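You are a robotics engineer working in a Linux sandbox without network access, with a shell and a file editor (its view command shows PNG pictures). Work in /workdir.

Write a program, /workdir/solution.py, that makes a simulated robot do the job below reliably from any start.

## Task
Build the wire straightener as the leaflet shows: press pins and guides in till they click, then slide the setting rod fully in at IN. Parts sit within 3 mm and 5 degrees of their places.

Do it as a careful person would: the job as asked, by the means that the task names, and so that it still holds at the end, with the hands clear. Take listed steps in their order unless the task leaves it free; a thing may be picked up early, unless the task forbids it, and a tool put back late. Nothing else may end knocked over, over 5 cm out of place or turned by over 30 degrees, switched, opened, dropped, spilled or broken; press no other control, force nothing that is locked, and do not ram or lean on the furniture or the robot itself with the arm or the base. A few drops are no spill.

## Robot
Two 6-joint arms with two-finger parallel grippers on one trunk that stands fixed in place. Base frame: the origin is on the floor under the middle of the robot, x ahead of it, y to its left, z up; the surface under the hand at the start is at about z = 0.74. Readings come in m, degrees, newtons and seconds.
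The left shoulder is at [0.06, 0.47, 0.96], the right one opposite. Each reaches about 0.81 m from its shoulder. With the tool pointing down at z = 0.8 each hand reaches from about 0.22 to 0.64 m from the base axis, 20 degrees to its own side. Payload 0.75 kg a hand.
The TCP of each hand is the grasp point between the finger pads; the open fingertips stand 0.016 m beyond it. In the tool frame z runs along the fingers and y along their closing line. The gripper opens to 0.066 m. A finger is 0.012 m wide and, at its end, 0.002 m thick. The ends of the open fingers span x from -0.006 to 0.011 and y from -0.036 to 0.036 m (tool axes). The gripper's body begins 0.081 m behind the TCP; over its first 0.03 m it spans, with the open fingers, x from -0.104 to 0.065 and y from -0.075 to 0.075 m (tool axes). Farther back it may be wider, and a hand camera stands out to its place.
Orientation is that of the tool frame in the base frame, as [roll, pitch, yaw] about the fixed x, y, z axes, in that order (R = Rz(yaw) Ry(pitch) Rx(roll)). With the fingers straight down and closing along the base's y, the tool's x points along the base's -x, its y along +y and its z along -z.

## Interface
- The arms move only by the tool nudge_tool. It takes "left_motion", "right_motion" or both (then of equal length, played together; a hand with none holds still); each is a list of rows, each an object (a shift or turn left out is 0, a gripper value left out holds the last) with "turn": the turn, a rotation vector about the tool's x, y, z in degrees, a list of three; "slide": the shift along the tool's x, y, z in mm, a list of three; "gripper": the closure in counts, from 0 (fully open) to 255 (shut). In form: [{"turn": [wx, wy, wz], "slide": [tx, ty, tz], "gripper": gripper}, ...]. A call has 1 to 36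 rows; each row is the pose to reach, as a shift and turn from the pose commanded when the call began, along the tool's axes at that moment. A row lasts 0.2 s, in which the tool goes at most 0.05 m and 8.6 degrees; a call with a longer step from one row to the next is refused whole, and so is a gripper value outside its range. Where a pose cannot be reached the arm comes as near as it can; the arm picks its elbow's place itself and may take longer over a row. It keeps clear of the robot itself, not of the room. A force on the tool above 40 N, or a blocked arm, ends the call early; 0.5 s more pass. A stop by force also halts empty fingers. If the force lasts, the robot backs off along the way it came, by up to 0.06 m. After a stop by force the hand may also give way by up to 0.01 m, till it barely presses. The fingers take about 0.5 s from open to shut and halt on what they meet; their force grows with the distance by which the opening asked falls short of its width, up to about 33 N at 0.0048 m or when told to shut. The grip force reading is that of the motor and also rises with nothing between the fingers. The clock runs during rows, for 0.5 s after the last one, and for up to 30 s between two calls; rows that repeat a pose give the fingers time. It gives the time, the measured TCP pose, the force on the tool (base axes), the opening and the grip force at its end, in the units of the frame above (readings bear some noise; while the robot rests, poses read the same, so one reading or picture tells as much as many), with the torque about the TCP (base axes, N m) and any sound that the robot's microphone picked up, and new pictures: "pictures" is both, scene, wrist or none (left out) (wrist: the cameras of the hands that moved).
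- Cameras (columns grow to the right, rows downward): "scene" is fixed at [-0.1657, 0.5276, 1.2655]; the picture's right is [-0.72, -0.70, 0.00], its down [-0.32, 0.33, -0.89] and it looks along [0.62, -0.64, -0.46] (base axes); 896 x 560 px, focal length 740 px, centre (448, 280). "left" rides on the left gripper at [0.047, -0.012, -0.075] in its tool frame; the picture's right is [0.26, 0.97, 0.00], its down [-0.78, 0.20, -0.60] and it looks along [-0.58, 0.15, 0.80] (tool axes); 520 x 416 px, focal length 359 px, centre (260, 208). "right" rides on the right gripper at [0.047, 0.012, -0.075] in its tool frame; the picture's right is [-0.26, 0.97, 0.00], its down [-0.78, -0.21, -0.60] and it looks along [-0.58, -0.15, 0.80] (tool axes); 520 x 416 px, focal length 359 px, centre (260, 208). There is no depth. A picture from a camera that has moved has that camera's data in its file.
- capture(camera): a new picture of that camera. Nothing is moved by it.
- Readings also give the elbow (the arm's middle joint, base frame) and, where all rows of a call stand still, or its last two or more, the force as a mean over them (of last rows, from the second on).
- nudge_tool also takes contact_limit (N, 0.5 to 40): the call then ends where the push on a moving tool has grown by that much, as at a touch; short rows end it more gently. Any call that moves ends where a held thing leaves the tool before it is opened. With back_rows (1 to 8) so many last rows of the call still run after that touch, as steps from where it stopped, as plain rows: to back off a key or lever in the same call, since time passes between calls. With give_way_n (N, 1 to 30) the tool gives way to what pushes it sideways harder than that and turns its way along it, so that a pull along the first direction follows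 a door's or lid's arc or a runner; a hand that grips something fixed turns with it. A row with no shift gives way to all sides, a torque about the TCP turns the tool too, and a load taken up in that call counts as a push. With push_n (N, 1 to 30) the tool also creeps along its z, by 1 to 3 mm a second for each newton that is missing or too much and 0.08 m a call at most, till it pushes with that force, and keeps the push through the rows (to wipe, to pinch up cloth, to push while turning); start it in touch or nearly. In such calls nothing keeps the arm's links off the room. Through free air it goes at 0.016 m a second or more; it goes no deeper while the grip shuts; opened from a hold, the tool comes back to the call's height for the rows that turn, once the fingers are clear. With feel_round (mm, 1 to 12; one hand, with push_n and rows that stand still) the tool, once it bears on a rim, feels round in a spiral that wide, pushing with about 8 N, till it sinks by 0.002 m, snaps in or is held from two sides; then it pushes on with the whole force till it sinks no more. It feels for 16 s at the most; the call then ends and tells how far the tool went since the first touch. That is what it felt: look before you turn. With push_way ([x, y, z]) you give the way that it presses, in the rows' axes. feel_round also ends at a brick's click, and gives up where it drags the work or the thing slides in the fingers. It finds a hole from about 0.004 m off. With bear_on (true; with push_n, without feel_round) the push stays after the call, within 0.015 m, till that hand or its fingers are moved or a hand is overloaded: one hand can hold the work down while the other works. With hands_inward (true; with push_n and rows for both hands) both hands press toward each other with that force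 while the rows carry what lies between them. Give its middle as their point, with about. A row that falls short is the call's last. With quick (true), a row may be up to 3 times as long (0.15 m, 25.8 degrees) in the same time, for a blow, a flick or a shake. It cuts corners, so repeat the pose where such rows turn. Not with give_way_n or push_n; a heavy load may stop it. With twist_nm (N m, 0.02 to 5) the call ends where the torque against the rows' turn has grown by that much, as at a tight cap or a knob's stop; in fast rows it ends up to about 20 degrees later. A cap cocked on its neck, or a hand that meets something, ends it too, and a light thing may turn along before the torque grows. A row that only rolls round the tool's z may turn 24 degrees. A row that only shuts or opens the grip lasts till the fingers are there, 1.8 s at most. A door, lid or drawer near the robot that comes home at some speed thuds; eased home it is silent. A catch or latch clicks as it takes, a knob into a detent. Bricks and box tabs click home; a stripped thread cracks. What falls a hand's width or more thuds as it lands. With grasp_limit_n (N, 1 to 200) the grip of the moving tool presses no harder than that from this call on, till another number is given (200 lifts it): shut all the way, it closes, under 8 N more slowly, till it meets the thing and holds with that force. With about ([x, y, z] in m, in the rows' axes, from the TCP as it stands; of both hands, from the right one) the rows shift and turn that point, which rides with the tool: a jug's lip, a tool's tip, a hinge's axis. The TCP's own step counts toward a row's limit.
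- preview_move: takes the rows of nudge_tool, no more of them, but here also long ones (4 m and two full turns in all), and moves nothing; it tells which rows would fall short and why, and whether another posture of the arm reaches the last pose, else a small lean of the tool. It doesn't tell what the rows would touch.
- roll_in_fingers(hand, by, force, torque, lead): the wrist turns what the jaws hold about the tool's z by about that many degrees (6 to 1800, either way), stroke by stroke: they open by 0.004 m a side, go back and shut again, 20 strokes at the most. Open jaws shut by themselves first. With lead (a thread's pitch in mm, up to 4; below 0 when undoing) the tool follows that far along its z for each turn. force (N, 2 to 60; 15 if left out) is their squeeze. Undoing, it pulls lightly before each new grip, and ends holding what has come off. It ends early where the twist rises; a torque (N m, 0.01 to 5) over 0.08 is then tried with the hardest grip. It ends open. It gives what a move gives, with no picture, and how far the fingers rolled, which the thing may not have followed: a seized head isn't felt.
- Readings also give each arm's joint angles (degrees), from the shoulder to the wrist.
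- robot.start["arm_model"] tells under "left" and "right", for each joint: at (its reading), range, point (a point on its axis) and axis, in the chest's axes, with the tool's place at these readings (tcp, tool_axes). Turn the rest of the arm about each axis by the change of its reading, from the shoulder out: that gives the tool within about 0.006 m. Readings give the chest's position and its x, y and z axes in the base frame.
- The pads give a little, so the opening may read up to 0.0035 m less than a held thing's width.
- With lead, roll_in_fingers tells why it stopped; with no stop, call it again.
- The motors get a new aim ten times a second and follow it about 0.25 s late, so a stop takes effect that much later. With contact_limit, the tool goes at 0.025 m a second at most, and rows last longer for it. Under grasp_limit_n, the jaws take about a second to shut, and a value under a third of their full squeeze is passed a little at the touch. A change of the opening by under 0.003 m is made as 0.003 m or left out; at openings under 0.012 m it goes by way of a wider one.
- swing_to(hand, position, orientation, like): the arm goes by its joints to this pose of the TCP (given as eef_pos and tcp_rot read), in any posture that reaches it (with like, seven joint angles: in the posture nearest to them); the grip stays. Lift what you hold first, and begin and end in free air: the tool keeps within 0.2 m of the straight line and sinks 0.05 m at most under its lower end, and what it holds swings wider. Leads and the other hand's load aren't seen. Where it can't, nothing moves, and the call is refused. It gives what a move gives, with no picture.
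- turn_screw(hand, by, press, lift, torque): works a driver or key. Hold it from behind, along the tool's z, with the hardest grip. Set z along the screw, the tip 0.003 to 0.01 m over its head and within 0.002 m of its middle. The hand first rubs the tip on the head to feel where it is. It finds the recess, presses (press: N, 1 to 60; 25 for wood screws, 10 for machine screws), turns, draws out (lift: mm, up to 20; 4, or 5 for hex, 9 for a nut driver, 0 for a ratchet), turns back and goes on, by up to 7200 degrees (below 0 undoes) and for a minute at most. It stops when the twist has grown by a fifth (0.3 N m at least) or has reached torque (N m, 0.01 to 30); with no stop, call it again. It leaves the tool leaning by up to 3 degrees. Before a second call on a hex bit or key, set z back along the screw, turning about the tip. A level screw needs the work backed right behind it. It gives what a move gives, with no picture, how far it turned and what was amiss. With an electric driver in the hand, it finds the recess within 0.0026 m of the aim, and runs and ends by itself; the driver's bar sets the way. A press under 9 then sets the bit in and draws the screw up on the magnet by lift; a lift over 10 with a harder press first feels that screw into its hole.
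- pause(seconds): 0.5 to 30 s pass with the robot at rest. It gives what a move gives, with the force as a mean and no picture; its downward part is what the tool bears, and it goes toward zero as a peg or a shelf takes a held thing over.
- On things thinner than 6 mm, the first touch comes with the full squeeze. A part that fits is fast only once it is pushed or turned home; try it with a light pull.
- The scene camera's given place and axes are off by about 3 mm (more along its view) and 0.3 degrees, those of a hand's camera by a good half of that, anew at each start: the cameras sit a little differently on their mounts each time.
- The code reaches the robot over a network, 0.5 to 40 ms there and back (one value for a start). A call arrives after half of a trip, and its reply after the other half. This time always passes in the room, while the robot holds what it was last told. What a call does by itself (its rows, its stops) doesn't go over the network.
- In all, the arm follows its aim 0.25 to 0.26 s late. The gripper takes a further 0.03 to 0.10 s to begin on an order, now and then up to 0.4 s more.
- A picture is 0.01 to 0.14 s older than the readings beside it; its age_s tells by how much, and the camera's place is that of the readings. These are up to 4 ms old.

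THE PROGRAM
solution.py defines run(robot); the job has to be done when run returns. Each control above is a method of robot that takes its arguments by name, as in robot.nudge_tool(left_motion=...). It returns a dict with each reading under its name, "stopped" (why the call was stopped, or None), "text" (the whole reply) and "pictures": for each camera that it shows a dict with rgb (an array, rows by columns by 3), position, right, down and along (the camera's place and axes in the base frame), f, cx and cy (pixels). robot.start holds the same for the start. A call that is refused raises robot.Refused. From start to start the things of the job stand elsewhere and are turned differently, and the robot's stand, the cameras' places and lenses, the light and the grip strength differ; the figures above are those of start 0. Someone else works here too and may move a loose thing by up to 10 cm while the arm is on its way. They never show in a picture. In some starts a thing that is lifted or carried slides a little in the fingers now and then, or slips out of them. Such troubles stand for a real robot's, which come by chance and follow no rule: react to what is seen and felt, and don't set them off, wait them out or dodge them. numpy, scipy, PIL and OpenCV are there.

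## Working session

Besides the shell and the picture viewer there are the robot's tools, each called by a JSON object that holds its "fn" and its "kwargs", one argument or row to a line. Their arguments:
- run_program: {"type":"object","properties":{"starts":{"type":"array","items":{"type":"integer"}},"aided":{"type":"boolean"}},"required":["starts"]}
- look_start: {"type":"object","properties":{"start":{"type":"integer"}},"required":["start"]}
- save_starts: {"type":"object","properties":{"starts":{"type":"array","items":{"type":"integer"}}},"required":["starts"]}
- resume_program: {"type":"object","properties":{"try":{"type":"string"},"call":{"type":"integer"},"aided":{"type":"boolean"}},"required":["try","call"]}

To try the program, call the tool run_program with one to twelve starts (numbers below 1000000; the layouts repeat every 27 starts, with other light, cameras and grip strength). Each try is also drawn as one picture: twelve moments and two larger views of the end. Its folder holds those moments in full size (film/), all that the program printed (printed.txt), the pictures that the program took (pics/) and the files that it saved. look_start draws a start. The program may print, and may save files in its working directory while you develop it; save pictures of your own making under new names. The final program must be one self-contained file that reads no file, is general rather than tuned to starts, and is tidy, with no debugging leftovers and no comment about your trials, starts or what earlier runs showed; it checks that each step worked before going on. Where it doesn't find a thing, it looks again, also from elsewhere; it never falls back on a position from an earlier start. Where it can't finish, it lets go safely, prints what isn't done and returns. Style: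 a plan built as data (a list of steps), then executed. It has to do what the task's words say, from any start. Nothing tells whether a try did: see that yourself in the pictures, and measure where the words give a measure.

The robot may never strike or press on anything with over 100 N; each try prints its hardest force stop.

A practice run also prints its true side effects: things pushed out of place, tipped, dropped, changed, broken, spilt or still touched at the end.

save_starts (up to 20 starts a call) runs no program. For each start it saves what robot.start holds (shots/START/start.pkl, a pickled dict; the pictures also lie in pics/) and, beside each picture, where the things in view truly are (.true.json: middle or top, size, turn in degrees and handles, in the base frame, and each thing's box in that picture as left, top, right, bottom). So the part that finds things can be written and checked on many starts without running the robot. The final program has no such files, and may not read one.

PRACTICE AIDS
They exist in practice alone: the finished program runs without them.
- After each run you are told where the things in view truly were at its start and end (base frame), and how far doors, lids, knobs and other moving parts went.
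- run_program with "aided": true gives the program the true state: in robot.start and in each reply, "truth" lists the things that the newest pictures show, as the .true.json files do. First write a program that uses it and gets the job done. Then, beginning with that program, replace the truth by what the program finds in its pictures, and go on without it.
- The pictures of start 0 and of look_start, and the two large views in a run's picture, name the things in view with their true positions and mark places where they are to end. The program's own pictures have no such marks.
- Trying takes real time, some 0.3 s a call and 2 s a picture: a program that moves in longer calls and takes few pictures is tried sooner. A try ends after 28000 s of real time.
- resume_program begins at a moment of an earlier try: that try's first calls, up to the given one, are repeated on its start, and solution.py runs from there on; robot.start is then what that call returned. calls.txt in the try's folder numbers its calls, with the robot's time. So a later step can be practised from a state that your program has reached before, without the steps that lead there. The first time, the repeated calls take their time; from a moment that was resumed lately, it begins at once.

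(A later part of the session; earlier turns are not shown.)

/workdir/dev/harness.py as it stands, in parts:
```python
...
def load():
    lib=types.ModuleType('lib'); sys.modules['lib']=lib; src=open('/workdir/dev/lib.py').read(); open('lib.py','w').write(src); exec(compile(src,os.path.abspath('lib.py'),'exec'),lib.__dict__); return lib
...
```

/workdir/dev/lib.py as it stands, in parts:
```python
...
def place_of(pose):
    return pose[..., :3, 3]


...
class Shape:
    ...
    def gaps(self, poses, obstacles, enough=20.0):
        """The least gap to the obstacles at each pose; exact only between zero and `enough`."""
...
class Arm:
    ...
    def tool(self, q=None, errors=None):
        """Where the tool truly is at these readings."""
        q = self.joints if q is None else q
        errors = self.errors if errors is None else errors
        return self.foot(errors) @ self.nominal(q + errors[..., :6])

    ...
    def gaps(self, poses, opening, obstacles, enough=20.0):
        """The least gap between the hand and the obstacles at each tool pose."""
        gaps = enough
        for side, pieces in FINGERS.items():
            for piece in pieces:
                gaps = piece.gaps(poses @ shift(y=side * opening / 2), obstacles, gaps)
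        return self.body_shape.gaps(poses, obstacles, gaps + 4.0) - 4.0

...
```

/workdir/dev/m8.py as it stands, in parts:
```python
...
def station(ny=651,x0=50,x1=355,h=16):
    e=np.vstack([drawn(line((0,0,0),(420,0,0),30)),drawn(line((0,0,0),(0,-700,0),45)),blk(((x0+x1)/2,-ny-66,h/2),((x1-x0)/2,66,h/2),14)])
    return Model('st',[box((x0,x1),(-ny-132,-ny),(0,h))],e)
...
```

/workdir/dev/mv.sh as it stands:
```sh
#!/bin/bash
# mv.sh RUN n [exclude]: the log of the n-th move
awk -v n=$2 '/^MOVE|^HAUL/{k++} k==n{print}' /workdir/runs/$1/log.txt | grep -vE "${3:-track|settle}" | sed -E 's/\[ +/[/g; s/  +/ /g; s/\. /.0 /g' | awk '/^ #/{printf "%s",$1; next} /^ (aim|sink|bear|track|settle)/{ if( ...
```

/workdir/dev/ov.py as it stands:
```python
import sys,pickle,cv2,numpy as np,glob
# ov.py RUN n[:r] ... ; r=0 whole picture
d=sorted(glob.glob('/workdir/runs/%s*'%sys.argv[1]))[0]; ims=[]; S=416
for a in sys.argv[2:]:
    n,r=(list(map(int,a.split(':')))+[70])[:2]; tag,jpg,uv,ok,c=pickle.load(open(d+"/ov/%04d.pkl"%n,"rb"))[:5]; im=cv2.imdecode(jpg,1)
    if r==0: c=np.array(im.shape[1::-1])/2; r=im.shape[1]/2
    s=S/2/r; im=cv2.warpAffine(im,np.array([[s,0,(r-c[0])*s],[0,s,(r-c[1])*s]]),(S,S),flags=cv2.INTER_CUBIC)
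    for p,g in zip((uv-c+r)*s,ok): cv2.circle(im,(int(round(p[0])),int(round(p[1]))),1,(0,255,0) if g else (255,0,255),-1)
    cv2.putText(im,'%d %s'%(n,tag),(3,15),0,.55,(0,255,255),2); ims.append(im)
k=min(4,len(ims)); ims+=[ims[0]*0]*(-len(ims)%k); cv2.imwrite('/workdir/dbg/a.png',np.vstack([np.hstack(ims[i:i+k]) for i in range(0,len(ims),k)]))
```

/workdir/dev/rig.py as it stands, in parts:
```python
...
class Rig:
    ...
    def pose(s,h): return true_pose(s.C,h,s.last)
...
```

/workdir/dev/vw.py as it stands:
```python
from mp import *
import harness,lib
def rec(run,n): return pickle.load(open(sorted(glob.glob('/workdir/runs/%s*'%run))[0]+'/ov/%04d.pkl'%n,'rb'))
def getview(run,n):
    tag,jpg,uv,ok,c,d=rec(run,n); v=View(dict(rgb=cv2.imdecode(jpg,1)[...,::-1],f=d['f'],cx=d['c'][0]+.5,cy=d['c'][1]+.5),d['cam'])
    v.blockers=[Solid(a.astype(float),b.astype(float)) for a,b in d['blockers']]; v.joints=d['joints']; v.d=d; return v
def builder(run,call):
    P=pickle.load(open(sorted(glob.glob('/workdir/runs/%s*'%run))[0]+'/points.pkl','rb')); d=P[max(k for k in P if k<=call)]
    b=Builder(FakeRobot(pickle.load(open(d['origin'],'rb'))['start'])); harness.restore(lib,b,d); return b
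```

```bash
cd /workdir; cat src/h_find*
```

```text
# ------------------------------------------------------------------ finding things

KIT = {ROD: 1, BUSH: 5, GUIDE: 2, ROLLER: 5, PIN: 5}
LYING, LEANING = (1.5, 1.5, 0.3, 0.7, 0.7, 4), (1.5, 1.5, 1.5, 7, 7, 5)   # spreads about a first guess


def best_views(views, point, others, count):
    """The nearest, steepest views that show a point."""
    probes = point + lattice((-8, 8), (-8, 8), (4,))
    views = sorted(views, key=lambda view: length(view.eye - point) / view.focal / (0.6 + unit(view.eye - point)[Z]))
    return list(islice((view for view in views if view.shows(probes, others).sum() >= 3), count))


@cache
def sketch(model, direction):
    """Some of a small model's edges as seen from a direction, and how many each stands for."""
    edges = model.outline(250.0 * unit(np.array(direction, float)))
    thinning = 1 + len(edges) // 40
    return edges[::thinning], thinning


def scan(model, poses, offsets, views, slack):
    """How well the model's edges agree with the views at each pose, shifted by each offset."""
    total, count = 0.0, 0
    middle = place_of(poses).mean(0)
    for view in views:
        eyes = carry(invert(poses), view.eye[None])[:, 0]
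        sketches = [sketch(model, tuple(direction)) for direction in np.rint(6 * unit(eyes))]
        points, tangents = map(np.vstack, zip(*(posed(pose, edges) for pose, (edges, _) in zip(poses, sketches))))
        pixels, normals = (array.astype(np.float32) for array in view.normals(points, tangents))
        shifts = (view.project(middle + offsets) - view.project(middle[None])).astype(np.float32)
        sizes, weights = np.array([(len(edges), thinning) for edges, thinning in sketches]).T
        scores = view.agreement(pixels + shifts[:, None], normals, slack * view.focal / length(view.eye - middle))
        total += np.add.reduceat(scores, np.cumsum(sizes) - sizes, axis=1) * weights
        count += sizes * weights
    return ((total - 0.1 * count) / np.sqrt(count)).T


def painted(seen, model):
    """How much the paints seen in several views are a model's; other foreign ones count a little."""
    worth = np.array([0] + [1.0 if paint in model.paints else 0.0 if paint in ("bench", "blue") else 0.25
                            for paint in PAINTS], np.float32)
    return worth[seen].sum(0) / ((seen > 0).sum(0, np.float32) + 1.0)


def square(reach, step):
    steps = np.arange(-(reach // step), reach // step + 1) * step
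    return lattice(steps, steps, [0])


class Scene:
    """What stands and lies where."""

    def __init__(self, trays):
        self.trays = [Thing(model, pose) for model, pose in zip(TRAYS, trays)]
        self.middle = place_of(trays).mean(0) * [1, 1, 0] + BENCH * UP
        self.station = self.leaflet = self.stand = self.bed = None
        self.loose = []
        self.fitted = {}      # seat -> the part that stands in it
        self.seated = set()   # the seats whose part is at home

    def work(self):
        """The bed with what stands in it."""
        return [self.bed, *self.fitted.values()]

    def things(self):
        known = self.trays + [self.station, self.leaflet, self.stand] + self.work() + self.loose
        return [thing for thing in known if thing is not None]

    def firm(self):
        """The bed with the parts whose place in it is certain."""
        return [self.bed, *(thing for seat, thing in self.fitted.items() if seat in self.seated)]

    def assembly(self):
        return Assembly([Thing(thing.model, invert(self.bed.pose) @ thing.pose) for thing in self.firm()])

    def put(self, seat, height):
        """Notes how far from home the part in a seat stands; None if it is at home."""
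        self.fitted[seat].pose = self.bed.pose @ seat.pose @ shift(z=height or 0.0)
        self.seated = self.seated | {seat} if height is None else self.seated - {seat}

    def left(self, seat):
        """How far from home the part in a seat stands."""
        return seat.stance(invert(self.bed.pose) @ self.fitted[seat].pose)[0]

    def move_bed(self, pose):
        """Puts the bed, level on the bench, and its parts at another place on the map."""
        before, self.bed.pose = self.bed.pose, flat_pose(*place_of(pose)[:2], BED_TOP, heading(pose[:3, X]))
        for thing in self.fitted.values():
            thing.pose = self.bed.pose @ invert(before) @ thing.pose

    def imagined(self, bed):
        """The scene as it would be with the bed at another pose and no part left lying about."""
        scene = copy(self)
        scene.loose, scene.bed = [], copy(self.bed)
        scene.fitted = {seat: copy(thing) for seat, thing in self.fitted.items()}
        scene.move_bed(bed)
        return scene

    def forget(self, thing):
        self.loose = [other for other in self.loose if other is not thing]
        self.fitted = {seat: other for seat, other in self.fitted.items() if other is not thing}
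        self.seated &= set(self.fitted)

    def solids(self, *without):
        return [solid for thing in self.things() if thing not in without for solid in thing.solids] + [TRUNK]

    def near(self, point, reach, *without):
        return [solid for solid in self.solids(*without) if solid.distance(point) < reach]

    def ground(self, points):
        """The height of the top that a part would lie on at each point."""
        heights = np.full(points.shape[:-1], BENCH)
        for thing in self.trays + [self.stand, self.bed]:
            if thing is not None:
                top = thing.solids[0].corners[:, Z].max()
                over = thing.solids[0].distance(points * [1, 1, 0] + (top - 1) * UP) < 0
                heights[over] = np.maximum(heights[over], top)
        return heights

    def clearance(self, thing):
        """How far a part is above the top that it would lie on."""
        return carry(thing.pose, thing.model.shape.points)[:, Z].min() - self.ground(thing.place[None])[0]

    def ours(self, points, margin):
        """Which points lie over this station's part of the bench, by a margin."""
        level = points * [1, 1, 0] + BENCH * UP
        x, y, _ = np.moveaxis(carry(invert(self.station.pose), level), -1, 0)
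        return ((x > margin) & (x < 500 - margin) & (y < -margin) & (y > -650 + max(margin, 0))
                & (self.leaflet.solids[0].distance(level) > max(margin, 3.0)))

    def find_furniture(self, model, views, offset, reach, yaws):
        """The bench or the leaflet, which stand somewhere about the trays."""
        poses, offsets = flat_pose(*(self.middle + offset), yaws), square(reach, 5.0)
        others = self.solids()
        scores = np.zeros((len(poses), len(offsets)))
        for view in views:
            edges = sighted(model, poses[len(poses) // 2], view, others)[::2]
            for score, pose in zip(scores, poses):
                points, tangents = posed(pose, edges)
                score += view.agreement(view.project(points + offsets[:, None]),
                                        view.normals(points, tangents)[1], 6.0).sum(-1)
        i, j = np.unravel_index(scores.argmax(), scores.shape)
        found = fit(model, moved(poses[i], offsets[j]), views, (4, 4, 0, 0, 0, 1), others, draws=300)
        return Thing(model, found.pose) if found.support > 0.4 else None

    def find_block(self, model, views, z, looks=None):
        """The bed or the rod's stand, by its paint and by its outline, or that of `looks`."""
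        plan = Plan(self.middle[X] + np.array([-170, 170]), self.middle[Y] + np.array([-260, 260]), 4.0, 110.0)
        corners = model.solids[0].corners
        points = plan.points(z + corners[:, Z].max())
        share = painted(np.array([view.paint_at(points) for view in views]), model)
        for tray in self.trays:
            share[tray.solids[0].distance(points * [1, 1, 0] + (BENCH + 8) * UP) < 4] = 0.0
        half = corners.max(0)
        inside = lattice(np.linspace(-1, 1, 15) * (half[X] - 4), np.linspace(-1, 1, 5) * (half[Y] - 4), [0])
        around = rectangle(0, 0, 0, half[X] + 7, half[Y] + 7, 14)[:, :3]
        weights = np.concatenate([np.ones(len(inside)), -np.ones(len(around))])
        _, (x, y, yaw) = plan.match(share, np.vstack([inside, around]), np.arange(0.0, 180.0, 3.0), weights)
        others = self.near(np.array([x, y, BENCH]), 150.0, self.stand, *self.work())
        views = best_views(views, np.array([x, y, BED_TOP + 10]), others, 6)
        found = max((fit(looks or model, flat_pose(x, y, z, yaw + turned), views, (4, 4, 0, 0, 0, 2), others, draws=400)
                     for turned in (0, 180)), key=lambda found: found.merit)
        return Thing(model, found.pose) if found.support > 0.4 else None

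    def find_rod(self, views):
        """Looks for the rod in the forks of its stand."""
        views = best_views(views, self.stand.place + 30.0 * UP, (), 8)
        found = max((fit(ROD, self.stand.pose @ flat_pose(0, 0, 30, yaw) @ shift(x=96) @ turn(Y, 90), views,
                         (6, 0.5, 0.3, 0, 0.1, 0.3), self.stand.solids, self.stand.pose, 300) for yaw in (0, 180)),
                    key=lambda found: found.merit)
        handle = painted(np.array([view.paint_at(carry(found.pose, ROD.core)) for view in views]), ROD)
        if found.support > ROD.support and handle.mean() > 0.4:
            self.loose.append(Thing(ROD, found.pose))

    def refind_bed(self, views):
        """Looks for the bed with its parts, first where it was; tells whether it was seen."""
        others = self.solids(*self.firm())
        found = fit(self.assembly(), self.bed.pose, best_views(views, self.bed.place + 30.0 * UP, others, 4),
                    (6, 6, 0.5, 0.1, 0.1, 3), others, draws=1500)
        log('  refind bed', untwist(invert(self.bed.pose) @ found.pose), '%.2f %d' % (found.support, found.count))  #DBG
        bed = found if found.support > 0.5 else self.find_block(BED, views, BED_TOP, self.assembly())
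        if bed:
            self.move_bed(bed.pose)
        return bed is not None

    def weed(self, views):
        """Strikes loose parts off the map that the pictures show not to be there."""
        for thing in self.loose:
            others = self.near(thing.place, 120.0, thing)
            found = fit(thing.model, thing.pose, best_views(views, thing.place, others, 3), LYING, others, draws=120)
            if found.count > 60 and found.support < thing.model.support - 0.12:
                log('  weeded', thing.model.name, thing.place, '%.2f %d' % (found.support, found.count))  #DBG
                self.forget(thing)

    def missing(self, model):
        return max(0, KIT[model] - sum(thing.model is model for thing in self.things()))


class Search:
    """Finds missing parts in the colours that nothing on the map accounts for."""

    def __init__(self, scene, views, middle, reach, hunch=0.0):
        """Searches within `reach` of the middle, which itself has the promise `hunch` whatever its colours."""
        self.scene, self.views = scene, views
        plan = Plan(middle[X] + np.array([-1, 1]) * min(reach, 280), middle[Y] + np.array([-reach, reach]), 3.0, 0)
        self.floor = plan.points(0.0)
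        self.floor[..., Z] = scene.ground(self.floor)
        self.points = self.floor + np.array([6.0, 15.0, 26.0])[:, None, None, None] * UP
        self.open = scene.ours(self.floor, -5.0)
        self.hunches = np.maximum(hunch * (length((self.floor - middle)[..., :2]) < 25.0),
                                  0.22 * (self.floor[..., Z] == BED_TOP))
        self.seen = np.array([view.paint_at(self.points) for view in views])
        for view, seen in zip(views, self.seen):
            foreign = seen > PAINT_NUMBERS["blue"]
            behind = self.behind(view, self.points[foreign])
            seen[foreign] *= scene.ours(behind, 2.0) & ~scene.bed.solids[0].hides(view.eye, behind, 1.5)
        for thing in scene.things():
            if thing.model in KIT:
                self.account_for(thing)

    @staticmethod
    def behind(view, points):
        """Where the rays through points meet the bench."""
        return view.eye + (points - view.eye) * (BENCH - view.eye[Z]) / (points - view.eye)[:, Z:]

    def account_for(self, thing):
        for solid in thing.solids:
            self.open &= solid.distance(self.floor * [1, 1, 0] + solid.centre[Z] * UP) > 4.0
            near = length(self.floor - solid.centre) < solid.radius + 45.0
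            for view, seen in zip(self.views, self.seen):
                foreign = near & (seen > PAINT_NUMBERS["blue"])
                if foreign.any():
                    seen[foreign] *= ~solid.hides(view.eye, self.behind(view, self.points[foreign]), 2.5)

    def promise(self, model):
        """How much each place looks like a kind of part."""
        share = np.max([blur(layer, 1.2) for layer in painted(self.seen, model)], 0)
        return np.maximum(share, self.hunches) * self.open

    def identify(self, models, point, leaning):
        """The kind and pose of a part near a point that best explain the pictures."""
        others = self.scene.near(point, 70.0)
        views, offsets = best_views(self.views, point, others, 5), square(15, 3.0)
        grounds = np.unique(self.scene.ground(point + square(24, 8.0)))
        guesses = []
        for model in models if views else ():
            step = np.degrees(4.0 / max(length(model.shape.points).max(), 15.0))
            for (height, tilt, roll, period), ground in product(model.leanings if leaning else model.rests, grounds):
                yaws = np.linspace(0, period, int(np.ceil(period / step)), endpoint=False)
                poses = flat_pose(point[X], point[Y], ground + height, yaws) @ turn(Y, tilt) @ turn(Z, roll)
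                scores = scan(model, poses, offsets, views[:3], 2.0)
                i, j = np.unravel_index(scores.argmax(), scores.shape)
                guesses.append((scores[i, j], model, moved(poses[i], offsets[j])))
        guesses.sort(key=lambda guess: -guess[0])
        best = None, Fit(None, 0.0, 0)
        for score, model, pose in guesses[:3 + leaning]:
            if score > max(0.8 * guesses[0][0], 1.0):
                found = fit_part(model, pose, views, LEANING if leaning else LYING, others, draws=120 + 200 * leaning)
                colour = painted(np.array([view.paint_at(carry(found.pose, model.core)) for view in views]), model)
                if found.count > 60 and colour.mean() > 0.2 and found.merit > best[1].merit:
                    best = model, found
        return best

    def adopt(self, model, pose):
        rivals = [solid for thing in self.scene.things() if thing.model in KIT for solid in thing.solids]
        if self.scene.missing(model) > 0 and all(solid.distance(place_of(pose)) > 3.0 for solid in rivals):
            self.scene.loose.append(Thing(model, pose))
            self.account_for(self.scene.loose[-1])
            return True
        return False

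    def run(self, patience=40):
        """Puts what it finds on the map, trying the most promising places first."""
        doubtful, promises = [], {}
        while len(doubtful) < patience:
            promises = promises or {model: self.promise(model) for model in KIT if self.scene.missing(model)}
            if not promises:
                break
            promise = np.max(list(promises.values()), 0) * self.open
            cell = np.unravel_index(promise.argmax(), promise.shape)
            if promise[cell] < 0.2:
                break
            point = self.floor[cell] + 10.0 * UP
            self.open &= length(self.floor - self.floor[cell]) > 14.0
            models = [model for model in promises if promises[model][cell] > 0.6 * promise[cell]]
            model, found = self.identify(models, point, False)
            if promise[cell] > 0.55 and (model is None or found.support < model.support + 0.15):
                other, leaning = self.identify(models, point, True)
                if leaning.support > found.support + 0.07:
                    model, found = other, leaning
            log('   search',point,'%.2f'%promise[cell],model and model.name,'%.2f %d'%(found.support,found.count))  #DBG
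            if model and found.support > model.support + 0.05 and self.adopt(model, found.pose):
                promises = {}
            else:
                doubtful.append((model, found))
        for model, found in sorted(doubtful, key=lambda pair: -pair[1].merit):
            if model and found.support > model.support:
                self.adopt(model, found.pose)
```

```bash
cd /workdir; export OMP_NUM_THREADS=1 OPENBLAS_NUM_THREADS=1; sed -n 1,140p src/e_models*; grep -n "POINT" runs/022_start17/log.txt | sed -n 12,20p
```

```text
# ------------------------------------------------------------------ the things on the bench

def edged(edges, first, second, chamfer=0.0):
    """Edges with the normals of the two faces that meet there and the width of their chamfer."""
    columns = [np.broadcast_to(column, (len(edges), 3)) for column in (first, second)]
    return np.hstack([edges, *columns, np.full((len(edges), 1), chamfer)])


def rim(radius, z, side, end, chamfer=0.0, count=24):
    """A round edge between a wall (facing out: 1, in: -1) and an end (up: 1, down: -1)."""
    edges = circle(0, 0, z, radius, count)
    return edged(edges, side * edges[:, :3] * [1, 1, 0] / radius, end * UP, chamfer)


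def drawn(edges, normal=UP):
    """Edges that lie within one face."""
    return edged(edges, normal, normal)


def block(half, step, chamfer=0.0):
    """The twelve edges of a block about the origin."""
    axes, edges = np.eye(3), []
    for k in range(3):
        along, count = axes[k] * (half[k] - chamfer), max(2, round(2 * half[k] / step))
        for i, j in zip(*combinations((1, -1), (1, -1))):
            first, second = i * axes[k - 1], j * axes[k - 2]
            middle = (first + second) * half
            edges.append(edged(line(middle - along, middle + along, count), first, second, chamfer))
    return np.vstack(edges)


def placed(pose, edges):
    result = edges.copy()
    result[:, :3] = carry(pose, edges[:, :3])
    result[:, 3:12] = (edges[:, 3:12].reshape(-1, 3) @ pose[:3, :3].T).reshape(-1, 9)
    return result


@dataclass(eq=False)
class Model:
    """What a kind of thing looks like and what room it takes."""
    name: str
    solids: list
    edges: np.ndarray
    barrels: tuple = ()   # radius, two heights and point count of each round wall about z
    paints: tuple = ()
    rests: tuple = ()     # ways to lie on a level top: height, tilt, roll, and the yaw that repeats it
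    support: float = 0.5  # from which a fit to it counts
    bore: tuple = ()      # radius and half length of a bore along z

    @cached_property
    def shape(self):
        return Shape(np.vstack([solid.corners for solid in self.solids]), self.solids)

    @cached_property
    def core(self):
        """Points just inside the material."""
        return (self.edges[:, :3] - 1.5 * (self.edges[:, 6:9] + self.edges[:, 9:12]))[::3]

    @cached_property
    def leanings(self):
        """Ways to lean on something, given like the rests."""
        tilts = {"pin": (35, 50, 65, 95, 110, 125, 145), "guide": range(22, 180, 22), "rod": (82, 94, 100)}
        return [(-carry(turn(Y, tilt) @ turn(Z, roll), self.shape.points)[:, Z].min(), tilt, roll, 360)
                for tilt in tilts.get(self.name, (15, 30, 45, 60, 75))
                for roll in ((0, 45, 90, 135) if self.name == "guide" else (0,))]

    def outline(self, eye):
        """Points and tangents of the edges that an eye in the model's frame sees."""
        corners, tangents, first, second = (self.edges[:, k:k + 3] for k in (0, 3, 6, 9))
        chamfer, rays = self.edges[:, 12], unit(eye - corners)
        on_first, on_second = (rays * first).sum(-1), (rays * second).sum(-1)
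        on_chamfer = 0.7 * (on_first + on_second)
        single = chamfer * on_chamfer < 0.004 * length(eye - corners)
        middle = np.where((on_first > 0) & (on_second > 0), 0.5, (on_first > 0) == (on_chamfer > 0))
        edges = []
        for share, chosen in ((middle[:, None], single & (np.maximum(on_first, on_second) > 0.12)),
                              (0.0, ~single), (1.0, ~single)):
            points = corners - chamfer[:, None] * (share * first + (1 - share) * second)
            edges.append(np.hstack([points, tangents, corners])[chosen])
        for radius, low, high, count in self.barrels:
            if length(eye[:2]) > radius + 0.2 * abs(eye[Z]):
                for side in (1, -1):
                    angle = np.arctan2(eye[Y], eye[X]) + side * np.arccos(radius / length(eye[:2]))
                    x, y = radius * np.cos(angle), radius * np.sin(angle)
                    contour = line((x, y, low), (x, y, high), count)
                    edges.append(np.hstack([contour, contour[:, :3]]))
        edges = np.vstack(edges)
        for solid in self.solids:
            edges = edges[~solid.hides(eye, edges[:, 6:], -0.3)]
        return np.vstack([edges[:, :6], self.far_rim(eye)]) if self.bore else edges[:, :6]

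    def far_rim(self, eye):
        """What the eye sees of the bore's far end by looking through it."""
        radius, half = self.bore
        far = circle(0, 0, -np.sign(eye[Z]) * half, radius, 20)
        near = far[:, :3] + (eye - far[:, :3]) * 2 * half / (abs(eye[Z]) + half)
        return far[length(near[:, :2]) < radius - 0.4]


def blocks(name, extents, step):
    """A model made of boxes."""
    edges = [placed(shift(*np.mean(extent, 1)), block(np.diff(extent)[:, 0] / 2, step)) for extent in extents]
    return Model(name, [box(*extent) for extent in extents], np.vstack(edges))


BUSH = Model("bush", [drum(8, (-10, 10))],
             np.vstack([rim(radius, 10 * end, side, end, chamfer, count) for end in (1, -1)
                        for radius, side, chamfer, count in ((8, 1, 0.75, 24), (5.15, -1, 0.7, 16))]),
             ((8, -9, 9, 8),), ("bronze", "orange"), ((10, 0, 0, 1), (8, 90, 0, 180)), 0.55, (5.15, 9.3))
ROLLER = Model("roller", [drum(17, (-7.5, 7.5), 24)],
               np.vstack([rim(radius, 7.5 * end, side, end, chamfer, count) for end in (1, -1)
                          for radius, side, chamfer, count in ((17, 1, 0.45, 36), (8.2, -1, 0.75, 20))]),
               ((17, 4, 7, 2), (17, -7, -4, 2)), ("plain",), ((7.5, 0, 0, 1), (17, 90, 0, 180)), 0.6, (8.2, 6.75))
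PIN = Model("pin", [drum(11, (10, 20)), drum(5, (-20, 10), 10)],
            np.vstack([rim(10.8, 20, 1, 1, 0.6, 28), rim(10.8, 10, 1, -1, 0.5, 28), rim(5, -20, 1, -1, 1.0, 12)]),
            ((10.8, 10.5, 19, 4), (5, -16, 9, 11)), ("plain",), ((8.8, 79, 0, 360), (8, 0, 0, 1), (20, 180, 0, 1)))
WIRE_HOLE = shift(z=4.5)
GUIDE = Model("guide", [box((-6, 6), (-9, 9), (-13.4, 13.2))],
              np.vstack([placed(shift(z=-0.15), block(np.array([6, 9, 13.3]), 2.6, 0.35))] + [
                  placed(WIRE_HOLE @ turn(Y, 90 * side), drawn(circle(0, 0, 6, 5.5, 24))) for side in (1, -1)] + [
                  placed(turn(Z, yaw), drawn(line((x, -y, -4.5), (x, y, -4.5), 9), (1.0, 0.0, 0.0)))
                  for yaw, x, y in ((0, 6, 9), (90, 9, 6), (180, 6, 9), (270, 9, 6))]), (), ("brass",),
              ((6, 90, 0, 360), (13.4, 0, 0, 180), (9, 90, 90, 360), (13.2, 180, 0, 180)))
GUIDE_FOOT = lattice([0], (-5, 0, 5), (-8, -11))
ROD_TIP = 193.0
ROD = Model("rod", [drum(6.5, (-15, 15))] + [drum(2, zs, 6) for zs in pairwise(np.linspace(-ROD_TIP, -15, 9))],
            np.vstack([rim(6.4, 15, 1, 1, 0.8, 20), rim(6.4, -15, 1, -1, 0.8, 20), rim(2, -ROD_TIP, 1, -1, 0.5, 6)]),
            ((6.4, -14, 14, 10), (2, -186, -16, 30)), ("red",), ((6.5, 88.5, 0, 360),), 0.45)

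ROW = 17.25
HOLES = [(-50.0, ROW), (-25.0, -ROW), (0.0, ROW), (25.0, -ROW), (50.0, ROW)]
SLOTS = (-79.0, 79.0)
BED_TOP = BENCH + 22.0
BED = Model("bed", [box((-90, 90), (-36, 36), (-22, 0))],
            np.vstack([placed(shift(z=-11), block(np.array([90, 36, 11]), 7.0, 0.5))]
                      + [drawn(circle(x, y, 0, 9.0, 20)) for x, y in HOLES]
                      + [drawn(rectangle(x, 0, 0, 7.1, 10.1, 3.5)) for x in SLOTS]), (), ("orange", "bronze"))
523:POINT c342 t574 ('pin', 13) done 10
584:POINT c383 t629 ('pin', 13) done 10
603:POINT c403 t650 ('pin', 11) done 11
660:POINT c440 t699 ('pin', 11) done 11
681:POINT c462 t723 ('pin', 14) done 12
735:POINT c497 t777 ('pin', 14) done 12
754:POINT c517 t798 ('pin', 12) done 13
812:POINT c559 t867 ('pin', 12) done 13
833:POINT c583 t900 ('pin', 10) done 14
```

```bash
cd /workdir/dev; export OMP_NUM_THREADS=1 OPENBLAS_NUM_THREADS=1; cat > /tmp/a1.py <<'E'
import sys; sys.path.insert(0,'/workdir/dev')
from vw import *
np.set_printoptions(precision=1,suppress=True)
for call,n in ((583,191),(610,201),(660,211),(685,221)):
    b=builder('022_start17',call); sc=b.scene
    pin=[t for t in sc.loose if t.model is PIN][0]
    import time; t=time.time()
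    calls=pickle.load(open('/workdir/runs/022_start17/calls.pkl','rb'))
    cs=[c for c in calls if call<c[-1]<call+16]
    pin.pose=rec('022_start17',n)[5]['pose']
    arm=b.arms[1]
    print('pin',pin.place,pin.pose[:3,Z])
    for c in cs:
        if c[0]!='right': continue
        T=arm.tool(c[5]); 
        out=[]
        for op in (25.6,33.6,41.6):
            out.append([float(arm.gaps(T[None],op,s)[0]) for s in (sc.station.solids,sc.trays[1].solids,pin.solids)])
        print(c[-1],c[1],c[2],place_of(T),T[:3,Z]*100,T[:3,Y]*100,np.array(out).ravel(),c[7])
E
python /tmp/a1.py; grep -n "gripped" ../runs/022_start17/log.txt | head -30
```

```text
pin [322.1  -5.4 748.7] [ 0.8 -0.6  0.2]
586 grip grasp [ 368.7 -436.2 1022.6] [ -4.4  -4.7 -99.8] [-14.4  98.9  -4.1] [20. 20. 20. 20. 20. 20. 20. 20. 20.] [0.6 0.5 0. ]
587 steer follow [352.5 -49.4 790.1] [-36.6  56.3 -74. ] [-52.2 -78.3 -33.8] [20.  12.2 20.  20.  10.8 20.  20.   9.5 20. ] [-4.2 -4.4  3.3]
588 grip grasp [353.3 -49.  790.3] [-36.5  56.3 -74.2] [-51.9 -78.5 -34. ] [20.  12.3 20.  20.  11.  20.  20.   9.6 20. ] [-5.4 -4.9  2.3]
589 steer follow [345.6 -36.9 779. ] [-38.1  56.7 -73. ] [-51.7 -78.6 -34.1] [17.1  7.2  9.1 15.8  7.9 11.1 14.4  9.  12.4] [-4.9 -5.1  3.7]
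590 steer follow [343.3 -28.8 771. ] [-38.4  56.7 -72.9] [-51.6 -78.6 -34. ] [9.1 2.7 3.3 7.7 4.  6.  6.4 5.4 9.4] [-4.7 -6.   2.9]
591 steer follow [341.9 -23.4 768. ] [-37.6  57.8 -72.4] [-52.4 -77.7 -34.8] [ 6.   0.7 -0.4  4.6  1.2  2.8  3.2  2.6  6.8] [-4.3 -6.5  7.5]
592 steer creep [342.4 -18.5 767.5] [-36.2  58.8 -72.4] [-52.7 -76.9 -36.2] [ 5.4  0.4 -3.3  3.9  1.  -1.1  2.5  2.4  2.9] [-1.  -5.  11.2]
593 steer creep [342.3 -18.8 767.3] [-36.7  58.5 -72.4] [-52.  -77.4 -36.1] [ 5.2  0.2 -3.5  3.7  0.8 -0.8  2.3  2.2  3.2] [-0.7 -4.1 12. ]
594 steer creep [342.2 -19.4 767.3] [-37.1  58.2 -72.3] [-51.5 -77.7 -36.1] [ 5.2  0.2 -3.   3.7  0.8 -0.2  2.3  2.2  3.8] [ 4.1  0.9 13. ]
595 steer creep [341.8 -19.9 767.1] [-37.3  58.1 -72.3] [-51.2 -77.9 -36.1] [ 5.   0.4 -2.4  3.6  0.6  0.5  2.1  2.   4.5] [ 6.   3.9 16.5]
596 steer relax [342.  -20.2 767.9] [-37.4  58.  -72.4] [-50.8 -78.1 -36.3] [ 5.8  0.9 -2.2  4.3  1.4  0.2  2.9  2.9  4.2] [-1.  -1.5  4.3]
597 grip let_go [342.8 -20.3 767.2] [-36.9  57.9 -72.7] [-51.  -78.  -36.3] [ 5.   0.1 -2.8  3.6  0.7  0.2  2.1  2.1  4.2] [-2.9 -2.1  1.3]
598 steer follow [345.3 -25.  777.7] [-37.1  57.4 -73. ] [-50.5 -78.4 -36. ] [15.5  7.1  3.3 14.1  7.1  4.9 12.7  7.3  5.8] [ 5.7  6.  -5.2]
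pin [323.5  -2.8 748.9] [ 0.9 -0.5  0.2]
611 grip grasp [406.6  15.9 896.4] [-39.6  45.7 -79.7] [ 91.8  18.6 -34.9] [20. 20. 20. 20. 20. 20. 20. 20. 20.] [-9.3 -7.8  0.1]
612 steer follow [352.5 -45.3 788.2] [-31.9  53.7 -78.1] [51.8 78.9 33.1] [20.  13.5 18.7 20.  12.2 19.2 20.  12.3 19.7] [ 6.8  6.4 -5.2]
613 grip grasp [352.2 -45.8 788.2] [-31.6  54.2 -77.9] [52.  78.6 33.5] [20.  13.6 19.  20.  12.2 19.5 20.  12.7 20. ] [ 7.2  7.  -5. ]
614 steer follow [353.7 -30.4 777.3] [-37.7  47.4 -79.5] [38.9 86.1 32.8] [18.5  5.3  8.7 17.2  5.2 10.1 15.9  5.7 11.2] [-6.5 -4.8  2.6]
615 steer follow [350.7 -23.9 770.5] [-38.2  47.2 -79.5] [38.4 86.3 32.8] [11.7  3.8  4.1 10.4  3.2  6.1  9.1  3.7  8.9] [-5.1 -5.1  2.6]
616 steer follow [350.5 -18.4 767.8] [-37.5  48.7 -78.8] [40.7 85.1 33.3] [ 9.   2.2 -0.3  7.7  2.1  2.7  6.4  3.   6.2] [-5.9 -9.  12. ]
617 steer creep [350.6 -17.2 767.6] [-37.3  49.  -78.8] [41.  84.9 33.4] [ 8.9  2.1 -0.7  7.6  1.9  1.9  6.2  2.9  5.1] [-3.2 -9.3 17. ]
618 steer creep [350.5 -16.4 767.5] [-37.   49.  -78.9] [40.8 84.9 33.6] [ 8.7  2.2 -1.4  7.4  1.7  1.3  6.   2.9  4.5] [-3.3 -9.5 23.5]
619 steer creep [350.2 -16.3 767.3] [-37.1  48.8 -79. ] [40.  85.2 33.8] [ 8.5  2.  -1.2  7.1  1.6  1.2  5.8  3.1  4.8] [-1.1 -9.7 29.3]
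620 steer creep [350.1 -16.1 767.2] [-37.1  48.9 -78.9] [39.9 85.2 34. ] [ 8.4  1.9 -1.4  7.   1.6  1.   5.6  2.9  4.6] [  1.1 -10.2  35.4]
621 steer relax [350.3 -16.7 767.8] [-37.1  48.8 -79. ] [40.  85.2 33.8] [ 9.   2.3 -0.8  7.6  2.   1.6  6.3  3.   4.9] [ 1.  -1.   3.4]
622 grip let_go [350.3 -16.3 767.9] [-37.   49.  -78.9] [40.2 85.  34. ] [ 9.1  2.2 -1.3  7.7  2.1  1.1  6.3  3.   4.4] [0.8 1.  3.6]
623 steer follow [352.  -20.3 779.3] [-37.1  48.7 -79.1] [40.1 85.2 33.6] [20.   7.2  5.3 19.1  7.1  5.9 17.8  7.6  7.7] [ 6.4  6.2 -5.3]
624 steer follow [364.2 -37.8 804.8] [-37.2  48.4 -79.2] [40.2 85.3 33.3] [20. 20. 20. 20. 20. 20. 20. 20. 20.] [ 6.2  6.1 -5.4]
pin [324.   -2.6 748.7] [ 0.9 -0.5  0.2]
661 grip grasp [ 369.4 -437.2 1023.4] [ -4.6  -5.7 -99.7] [-14.9  98.8  -4.9] [20. 20. 20. 20. 20. 20. 20. 20. 20.] [6.3 0.3 1.6]
663 steer follow [357.6 -37.3 792.5] [-30.2  46.1 -83.5] [38.4 86.  33.6] [20.  17.2 20.  20.  15.8 20.  20.  14.5 20. ] [-2.  -2.8  2.1]
664 grip grasp [358.1 -37.  792.5] [-30.   46.3 -83.4] [39.4 85.6 33.3] [20.  17.2 20.  20.  15.9 20.  20.  14.5 20. ] [-3.6 -4.5  2.3]
665 steer follow [352.1 -30.  778.7] [-31.1  45.9 -83.2] [38.3 86.2 33.2] [19.4  5.9  9.4 18.1  5.9  9.9 16.7  7.  11.1] [-4.5 -6.2  3.6]
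666 steer follow [347.9 -24.2 770.5] [-31.   46.1 -83.2] [38.  86.2 33.6] [11.1  4.2  3.   9.8  5.5  4.6  8.4  4.7  7.5] [-5.3 -4.5  3.2]
667 steer follow [348.4 -18.  765.8] [-31.1  46.8 -82.7] [39.4 85.6 33.6] [6.5 0.4 0.3 5.2 1.3 3.8 3.9 2.7 7.5] [-5. -8.  8.]
668 steer creep [348.8 -15.8 765.6] [-30.5  47.5 -82.5] [40.3 85.  34.1] [ 6.3 -0.1 -1.5  5.   1.3  1.7  3.6  2.5  5.5] [ 2.1 -3.4 13.1]
669 steer creep [348.6 -15.7 765.5] [-30.3  47.5 -82.6] [40.3 84.9 34.1] [ 6.2 -0.  -1.7  4.8  1.2  1.7  3.5  2.5  5.3] [ 4.1 -0.1 13.8]
670 steer creep [348.6 -15.7 765.4] [-30.2  47.3 -82.8] [40.2 85.  34. ] [ 6.1  0.  -1.6  4.7  1.   1.8  3.4  2.4  5.4] [ 0.4 -2.  15.3]
671 steer creep [348.4 -16.1 765.2] [-30.2  47.1 -82.9] [40.  85.2 33.8] [ 5.9  0.2 -1.1  4.6  0.8  2.4  3.2  2.1  6. ] [ 0.4 -0.8 15.9]
672 steer relax [348.6 -16.2 765.9] [-30.2  46.6 -83.2] [39.5 85.5 33.6] [ 6.6  0.1 -1.   5.2  1.3  2.2  3.9  2.7  6. ] [-4.9 -5.4  3.4]
673 grip let_go [349.2 -14.9 766.1] [-29.8  47.1 -83. ] [39.9 85.1 34. ] [ 6.7  0.2 -2.4  5.3  1.6  0.7  4.   3.   4.7] [2.  1.4 2. ]
674 steer follow [349.4 -19.7 777.5] [-29.9  46.8 -83.2] [39.8 85.3 33.7] [18.2  7.1  3.1 16.8  7.1  5.  15.5  8.   7.3] [ 6.8  6.8 -6.5]
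675 steer follow [360.5 -34.7 804. ] [-29.9  46.6 -83.3] [39.8 85.4 33.5] [20. 20. 20. 20. 20. 20. 20. 20. 20.] [ 6.7  5.7 -4.6]
pin [325.5   0.2 749. ] [ 0.9 -0.5  0.2]
686 grip grasp [407.2  17.4 888.6] [-40.1  45.  -79.8] [ 91.6  17.6 -36.1] [20. 20. 20. 20. 20. 20. 20. 20. 20.] [ 6.3  5.4 -1.2]
687 steer follow [352.5 -34.6 795. ] [-30.8  45.9 -83.3] [-38.3 -86.2 -33.3] [20.  16.8 20.  20.  15.5 20.  20.  14.1 20. ] [ 4.5  4.9 -4.4]
688 grip grasp [352.3 -34.3 795.4] [-30.9  46.1 -83.2] [-38.4 -86.1 -33.4] [20.  17.2 20.  20.  15.8 20.  20.  14.5 20. ] [ 6.2  6.1 -4.5]
689 steer follow [347.5 -23.8 783.3] [-30.7  45.2 -83.7] [-37.6 -86.6 -33. ] [20.   6.   9.5 19.8  6.6 11.2 18.5  6.6 11.9] [-4.9 -6.   2.1]
690 steer follow [344.3 -20.6 773.1] [-30.6  44.9 -84. ] [-37.8 -86.6 -32.6] [11.   4.2  2.4  9.7  4.7  3.7  8.4  5.2  6.6] [-5.1 -5.7  3.7]
691 steer follow [343.1 -13.2 766.7] [-30.6  46.2 -83.2] [-37.8 -86.1 -34. ] [ 4.5 -0.7  0.8  3.1 -0.6  4.8  1.8  0.7  8.7] [-5.  -7.8  4.3]
692 steer creep [343.7 -11.7 766. ] [-29.8  46.4 -83.4] [-36.7 -86.2 -34.9] [ 3.7 -1.3 -0.5  2.3 -1.1  3.5  0.9  0.3  7.5] [-1.4 -4.9 11.9]
693 steer creep [343.6 -11.6 766.1] [-29.9  46.1 -83.5] [-37.  -86.3 -34.4] [ 3.8 -1.3 -0.6  2.5 -1.1  3.4  1.1  0.3  7.4] [-1.4 -4.3 11.1]
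694 steer creep [343.5 -11.6 766.1] [-30.   46.2 -83.5] [-37.6 -86.1 -34.2] [ 3.9 -1.2 -0.5  2.5 -1.1  3.5  1.1  0.2  7.5] [3.1 0.9 9.3]
695 steer creep [343.4 -11.8 766. ] [-30.   46.2 -83.5] [-37.9 -86.1 -34. ] [ 3.8 -1.2 -0.3  2.4 -1.3  3.7  1.1  0.1  7.7] [4.6 1.7 9.7]
696 grip grasp [332.6 -13.9 759. ] [-32.3  43.9 -83.9] [-37.  -87.4 -31.5] [-3.   2.6 -3.3 -4.3  2.5 -0.4 -5.5  2.1  3.6] [1.1 0.8 2.7]
697 steer relax [332.4 -14.1 758.9] [-32.4  43.7 -83.9] [-37.  -87.5 -31.3] [-3.1  2.7 -3.4 -4.3  2.3 -0.7 -5.6  2.3  3.3] [-0.1 -0.1  3.2]
698 grip let_go [333.6 -12.5 760.3] [-32.1  44.3 -83.7] [-36.7 -87.3 -32.1] [-1.7  2.7 -2.1 -3.   2.7  1.7 -4.3  1.7  5.7] [0.8 1.  0.8]
699 steer follow [334.6 -15.3 771.1] [-32.3  43.6 -84. ] [-36.2 -87.7 -31.6] [ 9.1  6.3 -0.5  7.8  6.3  3.4  6.5  5.3  6.6] [ 5.1  4.9 -5.4]
700 steer follow [346.5 -32.2 800.2] [-32.1  43.6 -84.1] [-36.4 -87.6 -31.6] [20.  20.  19.6 20.  20.  20.  20.  19.6 20. ] [ 6.3  7.7 -4.9]
44:  gripped 14.8 of 16.0 from 36.0 [1.1 1.3 1. ]
90:  gripped 14.6 of 16.0 from 36.0 [-0.6  1.8 -0.8]
136:  gripped 14.8 of 16.0 from 34.0 [ 0.  -0.8 -0.5]
182:  gripped 14.9 of 16.0 from 36.0 [ 0.7  0.7 -0.7]
225:  gripped 14.8 of 16.0 from 32.0 [ 0.4 -0.7  0.2]
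269:  gripped 32.6 of 34.0 from 54.0 [0.1 0.1 0.3]
320:  gripped 32.4 of 34.0 from 50.0 [-0.3 -0.1  1.4]
377:  gripped 32.6 of 34.0 from 48.0 [ 0.   1.5 -0.1]
426:  gripped 32.9 of 34.0 from 54.0 [ 1.2 -0.   0.1]
480:  gripped 32.9 of 34.0 from 54.0 [ 0.6  0.1 -0.7]
531:  gripped 20.5 of 21.6 from 41.6 [1.2 0.7 1.4]
611:  gripped 20.4 of 21.6 from 41.6 [0.3 0.1 0.6]
689:  gripped 20.5 of 21.6 from 31.6 [ 0.1  0.3 -1.2]
764:  gripped 20.5 of 21.6 from 37.6 [-0.1  0.6  0.3]
959:  gripped 0.0 of 21.6 from 41.6 [ 1.5 -2.2 -1.4]
```

```bash
cd /workdir; for a in "022_start19 18" "022_start19 19" "022_start24 18" "022_start24 21" "022_start19 25" "022_start31 24"; do echo "=== $a"; dev/mv.sh $a "bed|CHECK|search|sink|aim" 330 | head -14; done
```

```text
=== 022_start19 18

MOVE guide right [565.7 -107.0 769.6] [409.8 -120.6 769.4] worth 18.6 tilt 21 t 1116 
 refit guide [-0.4 -0.1 -0.5] 0.74 58 #235
SETBACK Setback the guide lies otherwise than thought #236#237#238#239#240#241
POINT c663 t1159 ('guide', 15) done 15 

=== 022_start19 19

MOVE guide right [565.3 -107.1 769.5] [409.8 -110.6 765.0 ] worth 16.4 tilt 46 t 1159 
 refit guide [-0.4 -0.5 0.0 ] 0.74 58 #242
 track [-4.4 0.2 -0.2] [-0.0 0.1 -0.4 0.0 0.3 -0.1] [-5.1, -5.8, 3.2] | [-1.4 0.7 0.7] [-0.0 0.0 -0.4 -0.2 0.3 0.0 ] [-5.1, -6.0, 3.1] | [-0.0 0.1 0.9] [-0.0 -0.1 -0.3 -0.2 0.2 0.0 ] [-5.5, -3.6, 2.7]
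 settle [-0.0 0.1 0.9]
 gripped 11.7 of 12.0 from 28.0 [-0.0 0.1 0.9] 
 gauge [0.0 0.1 0.4 0.2 -0.5 0.5] 0.73 0.73 26 #243
 gauge [0.1 0.3 -0.6 0.2 -0.0 0.2] 0.72 0.72 26 #244
 track [2.7 2.5 2.6] [-0.0 -0.1 -0.2 0.2 0.1 -0.1] [-6.7, -5.4, 2.5] | [1.5 1.2 0.5] [-0.0 -0.2 -0.1 0.5 0.0 -0.1] [-8.6, -4.4, 2.3]
 refit guide [-0.3 0.5 -0.1] 0.84 58 #245
SETBACK Setback the guide lies otherwise than thought #246#247#248#249#250#251
POINT c694 t1235 ('guide', 15) done 15 

=== 022_start24 18

MOVE guide left [373.3 178.5 769.7] final worth 14.9 tilt 35 t 1066 
 refit guide [-1.4 -0.3 -0.9] 0.75 58 #226
SETBACK Setback the guide lies otherwise than thought #227#228#229#230#231#232
POINT c701 t1108 ('guide', 15) done 15 

=== 022_start24 21

MOVE guide left [371.9 178.2 769.3] [482.3 -10.4 746.0 ] worth 15.3 tilt 60 t 1215 
 refit guide [-0.1 -0.7 -0.4] 0.82 77 #249
SETBACK Setback the guide lies otherwise than thought #250#251#252#253#254#255
POINT c786 t1261 ('guide', 16) done 16 

=== 022_start19 25

HAUL left [509.6 125.3 762.0 ] -155.11 -> [503.7 91.6 762.0 ] -115.81 #286
 track [-1.8 -0.7 3.3] [0.1 -0.2 -0.1 0.0 0.0 -0.0 ] [-3.2, 3.3, 2.0] | [1.7 -1.6 -0.9] [0.1 -0.1 -0.0 0.1 0.3 -0.1] [2.1, -1.6, 1.6] | [-0.1 -0.6 0.2] [0.1 -0.1 -0.0 0.1 0.4 0.0 ] [-0.3, 0.2, 2.6]
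 settle [-0.1 -0.6 0.2]
 gripped 20.5 of 21.6 from 41.6 [-0.1 -0.6 0.2] 
 track [-9.0 -2.9 1.7] [0.3 0.1 -0.4 0.1 -0.8 0.2] [-15.6, 15.2, 8.6] | [-4.5 -5.7 2.7] [0.7 0.1 -0.5 0.0 -0.8 0.9] [-18.5, 17.9, 7.8]
 [left hand out of reach, approached as far as the arm can: row 2 (row 2: joint 6 at its end (1 is at the shoulder); short by 0.004 m and 2.0 degrees)] 
SETBACK Setback the left arm fell short #287#288#289
POINT c893 t1559 ('rod', 17) done 17 

=== 022_start31 24

HAUL right [541.7 -115.5 762.0 ] 8.51 -> [517.2 -92.6 762.0 ] -50.57 #293
 track [0.6 1.2 0.7] [0.1 -0.0 -0.0 -0.1 0.2 -0.1] [0.0, -0.2, 2.9] | [-1.3 0.7 1.7] [0.1 -0.1 -0.1 0.1 0.3 -0.1] [-3.8, -3.4, 1.4] | [-2.7 -0.8 1.7] [0.1 -0.2 -0.1 0.1 0.0 -0.2] [-7.6, -5.9, 2.4]
 settle [-2.7 -0.8 1.7] | [1.0 0.6 1.7] | [1.1 0.6 1.5] | [-1.5 0.0 1.5] | [-1.5 -1.2 1.2]
 gripped 20.7 of 21.6 from 39.6 [-1.5 -1.2 1.2] 
 track [-9.3 10.1 2.0 ] [0.6 0.1 -0.5 0.3 -0.4 0.2] [-15.1, -16.5, 7.0]
 [right hand out of reach, approached as far as the arm can: row 11 (row 11: joint 6 at its end (1 is at the shoulder); short by 0.004 m and 1.0 degrees)] 
SETBACK Setback the right arm fell short #294#295#296
POINT c946 t1441 ('rod', 17) done 17 
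```

```bash
cd /workdir; python dev/ov.py 022_start19 235:60 242:60 243:60 245:60; cp dbg/a.png dbg/b.png;  python dev/ov.py 022_start24 226:60 249:60 226:0 249:0; python -c "
import cv2,numpy as np
cv2.imwrite('dbg/a.png',np.vstack([cv2.imread('dbg/b.png'),cv2.imread('dbg/a.png')]))"; sed -n 175,290p src/e_models*; for a in "022_start19 20" "022_start24 19" "022_start24 22"; do dev/mv.sh $a "bed|search|sink|aim|track|settle|bear" 200 | head -14; done
```

```text
    """Things that stand fixed to each other and are fitted to pictures as one."""
    members: list

    def outline(self, eye):
        solids = [(thing, solid) for thing in self.members for solid in thing.solids]
        edges = []
        for thing in self.members:
            own = np.hstack(posed(thing.pose, thing.model.outline(carry(invert(thing.pose), eye[None])[0])))
            for owner, solid in solids:
                if owner is not thing:
                    own = own[~solid.hides(eye, own[:, :3], -0.3)]
            edges.append(own)
        return np.vstack(edges)


def sighted(model, pose, view, others):
    """The model's edges that a view shows, in the model's frame."""
    edges = model.outline(carry(invert(pose), view.eye[None])[0])
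    return edges[view.shows(carry(pose, edges[:, :3]), others)]


def agreement(view, poses, edges, slack):
    """How well the picture's edges run within `slack` mm of a model's, summed for each pose."""
    scale = view.focal / length(view.eye - place_of(poses[0]))
    return view.agreement(*view.normals(*posed(poses, edges)), slack * scale).sum(-1)


@dataclass
class Fit:
    pose: np.ndarray
    support: float   # the share of the edges in view that were found
    count: int       # how many edge points were in view

    @property
    def merit(self):
        return (self.support - 0.3) * np.sqrt(self.count)


def fit(model, pose, views, spread, others=(), axes=None, draws=0):
    """The pose near a given one at which the model's edges lie on those of the pictures.

    `spread` tells how far the pose may be off, along and about `axes` (the base axes if left out).
    """
    pivot = shift(*place_of(pose))
    if axes is not None:
        pivot[:3, :3] = axes[:3, :3]
    spread = np.maximum(spread, 1e-3)
    known = {}

    def poses(rows):
        return pivot @ twist(rows) @ invert(pivot) @ pose

    def edges_at(x):
        if not known or abs((x - known["at"]) * [1, 1, 1, 0.5, 0.5, 0.5]).max() > 1.5:
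            edges = {view: sighted(model, poses(x), view, others) for view in views}
            known.update(at=x, edges={view: seen for view, seen in edges.items() if len(seen) >= 6})
        return known["edges"]

    def misfit(rows):
        moves = poses(rows)
        return np.concatenate([((view.project(carry(moves, points)) - pixels) * normals).sum(-1)
                               for view, points, pixels, normals in matches], -1)

    starts = np.zeros((1, 6))
    edges = edges_at(starts[0])
    if not edges:
        return Fit(pose, 0.0, 0)
    if draws:
        noise = np.random.default_rng(0).normal(size=(draws, 6))
        noise[0] = 0.0
        for narrowing, kept in ((1.0, 6), (0.35, 4), (0.12, 2)):
            guesses = (starts[:, None] + narrowing * spread * noise[:draws // len(starts)]).reshape(-1, 6)
            scores = sum(agreement(view, poses(guesses), seen[::1 + len(seen) // 50], 0.5 * narrowing * spread[:3].max())
                         for view, seen in edges.items())
            starts = guesses[np.argsort(-scores)[:kept]]
            edges = edges_at(starts[0]) or edges
    best = Fit(pose, 0.0, 0)
    for x in starts:
        for reach in (4.0, 2.5, 1.5):
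            edges = edges_at(x)
            matches = []
            for view, seen in edges.items():
                pixels, normals = view.normals(*posed(poses(x), seen))
                offset, clarity = view.edge_search(pixels, normals, reach)
                found = clarity > 0.25
                matches.append((view, seen[found, :3], (pixels + offset[:, None] * normals)[found], normals[found]))
            if not matches:
                break
            x, _, left = solve(misfit, spread, x, 0.3 + reach / 4, 2)
        else:
            count = sum(map(len, edges.values()))
            support = np.exp(-0.5 * left ** 2).sum() / count
            if support > best.support:
                best = Fit(poses(x), support, count)
    return best


def fit_part(model, pose, views, spread, others=(), axes=None, draws=0):
    """Like `fit`, and tries a guide end for end as well, about its middle and about its hole."""
    def merit(found):
        foot = carry(found.pose, GUIDE_FOOT)
        paints = [paint for view in views for paint in view.paint_at(foot)[view.shows(foot, others)] if paint]
        return found.merit + 3.0 * (paints.count(PAINT_NUMBERS["brass"]) + 1) / (len(paints) + 2)

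    found = fit(model, pose, views, spread, others, axes, draws)
    if model is GUIDE:
        flipped = max((fit(model, found.pose @ pivot @ turn(X, 180) @ invert(pivot), views, spread, others, axes)
                       for pivot in (np.eye(4), WIRE_HOLE)), key=merit)
        return flipped if merit(flipped) > merit(found) + 0.5 else found
    return found

MOVE guide right [409.7 -111.1 765.1] [379.8 -140.6 765.0 ] worth 18.6 tilt 0 t 1235 
 refit guide [0.5 -0.1 0.4] 0.74 58 #252
 gripped 11.7 of 12.0 from 28.0 [0.1 0.4 0.0 ] 
 gauge [0.3 0.7 -0.4 -0.2 -0.3 0.3] 0.80 0.80 38 #253
 gauge [-0.1 -0.1 0.6 -0.3 -0.9 -0.4] 0.74 0.74 45 #254
 refit guide [0.3 0.4 0.4] 0.73 58 #255
POINT c714 t1269 ('guide', 15) done 15 


MOVE guide right [548.4 -151.1 762.2] [482.3 9.6 753.4] worth 14.5 tilt 40 t 1108 
 refit guide [-3.4 -1.1 0.5] 0.84 84 #233
 gripped 17.3 of 17.6 from 33.6 [0.2 1.6 0.6] 
 gauge [-4.8 -0.1 -2.5 -0.2 0.9 0.1] 0.81 0.81 59 #234
 gauge [0.5 0.2 -0.9 0.1 -0.1 -0.0 ] 0.77 0.77 61 #235
 refit guide [-0.3 0.4 0.5] 0.83 84 #236
POINT c722 t1147 ('guide', 15) done 15 


MOVE guide right [371.8 177.5 769.9] final worth 13.8 tilt 46 t 1261 
 refit guide [0.4 0.2 0.1] 0.84 84 #256
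 gripped 17.3 of 17.6 from 33.6 [-0.8 0.2 1.1] 
 gauge [-2.0 0.0 -1.9 -0.2 0.3 0.3] 0.89 0.89 61 #257
 gauge [-0.4 -0.1 0.7 -0.1 -0.1 0.1] 0.84 0.84 60 #258#259
 post across 1.00 shown 0.90 at 180 room 45 of 273 
 gauge [-0.0 0.0 0.1 0.3 0.1 -0.2] 0.80 0.80 61 #260
 cross 0.00 [67 98 113 127 140 144 129 107 89 88 75] [-1.3 1.8 0.9] 0.82 61 0.71 94 #261#262#263
 ENTRY [-0.6 -0.7 -4.7] [0.2 -2.3 -5.1] [-0.6 -0.9 -4.4] 
 LANDED guide [0.0 0.2 -2.8] tilt 50 
 SUNK 6.5 of 6.5 #264#265
 CHECK guide [1.5 0.2 2.1] 0.72 126 2 #266#267
POINT c823 t1328 ('guide', 16) done 16 #268
```

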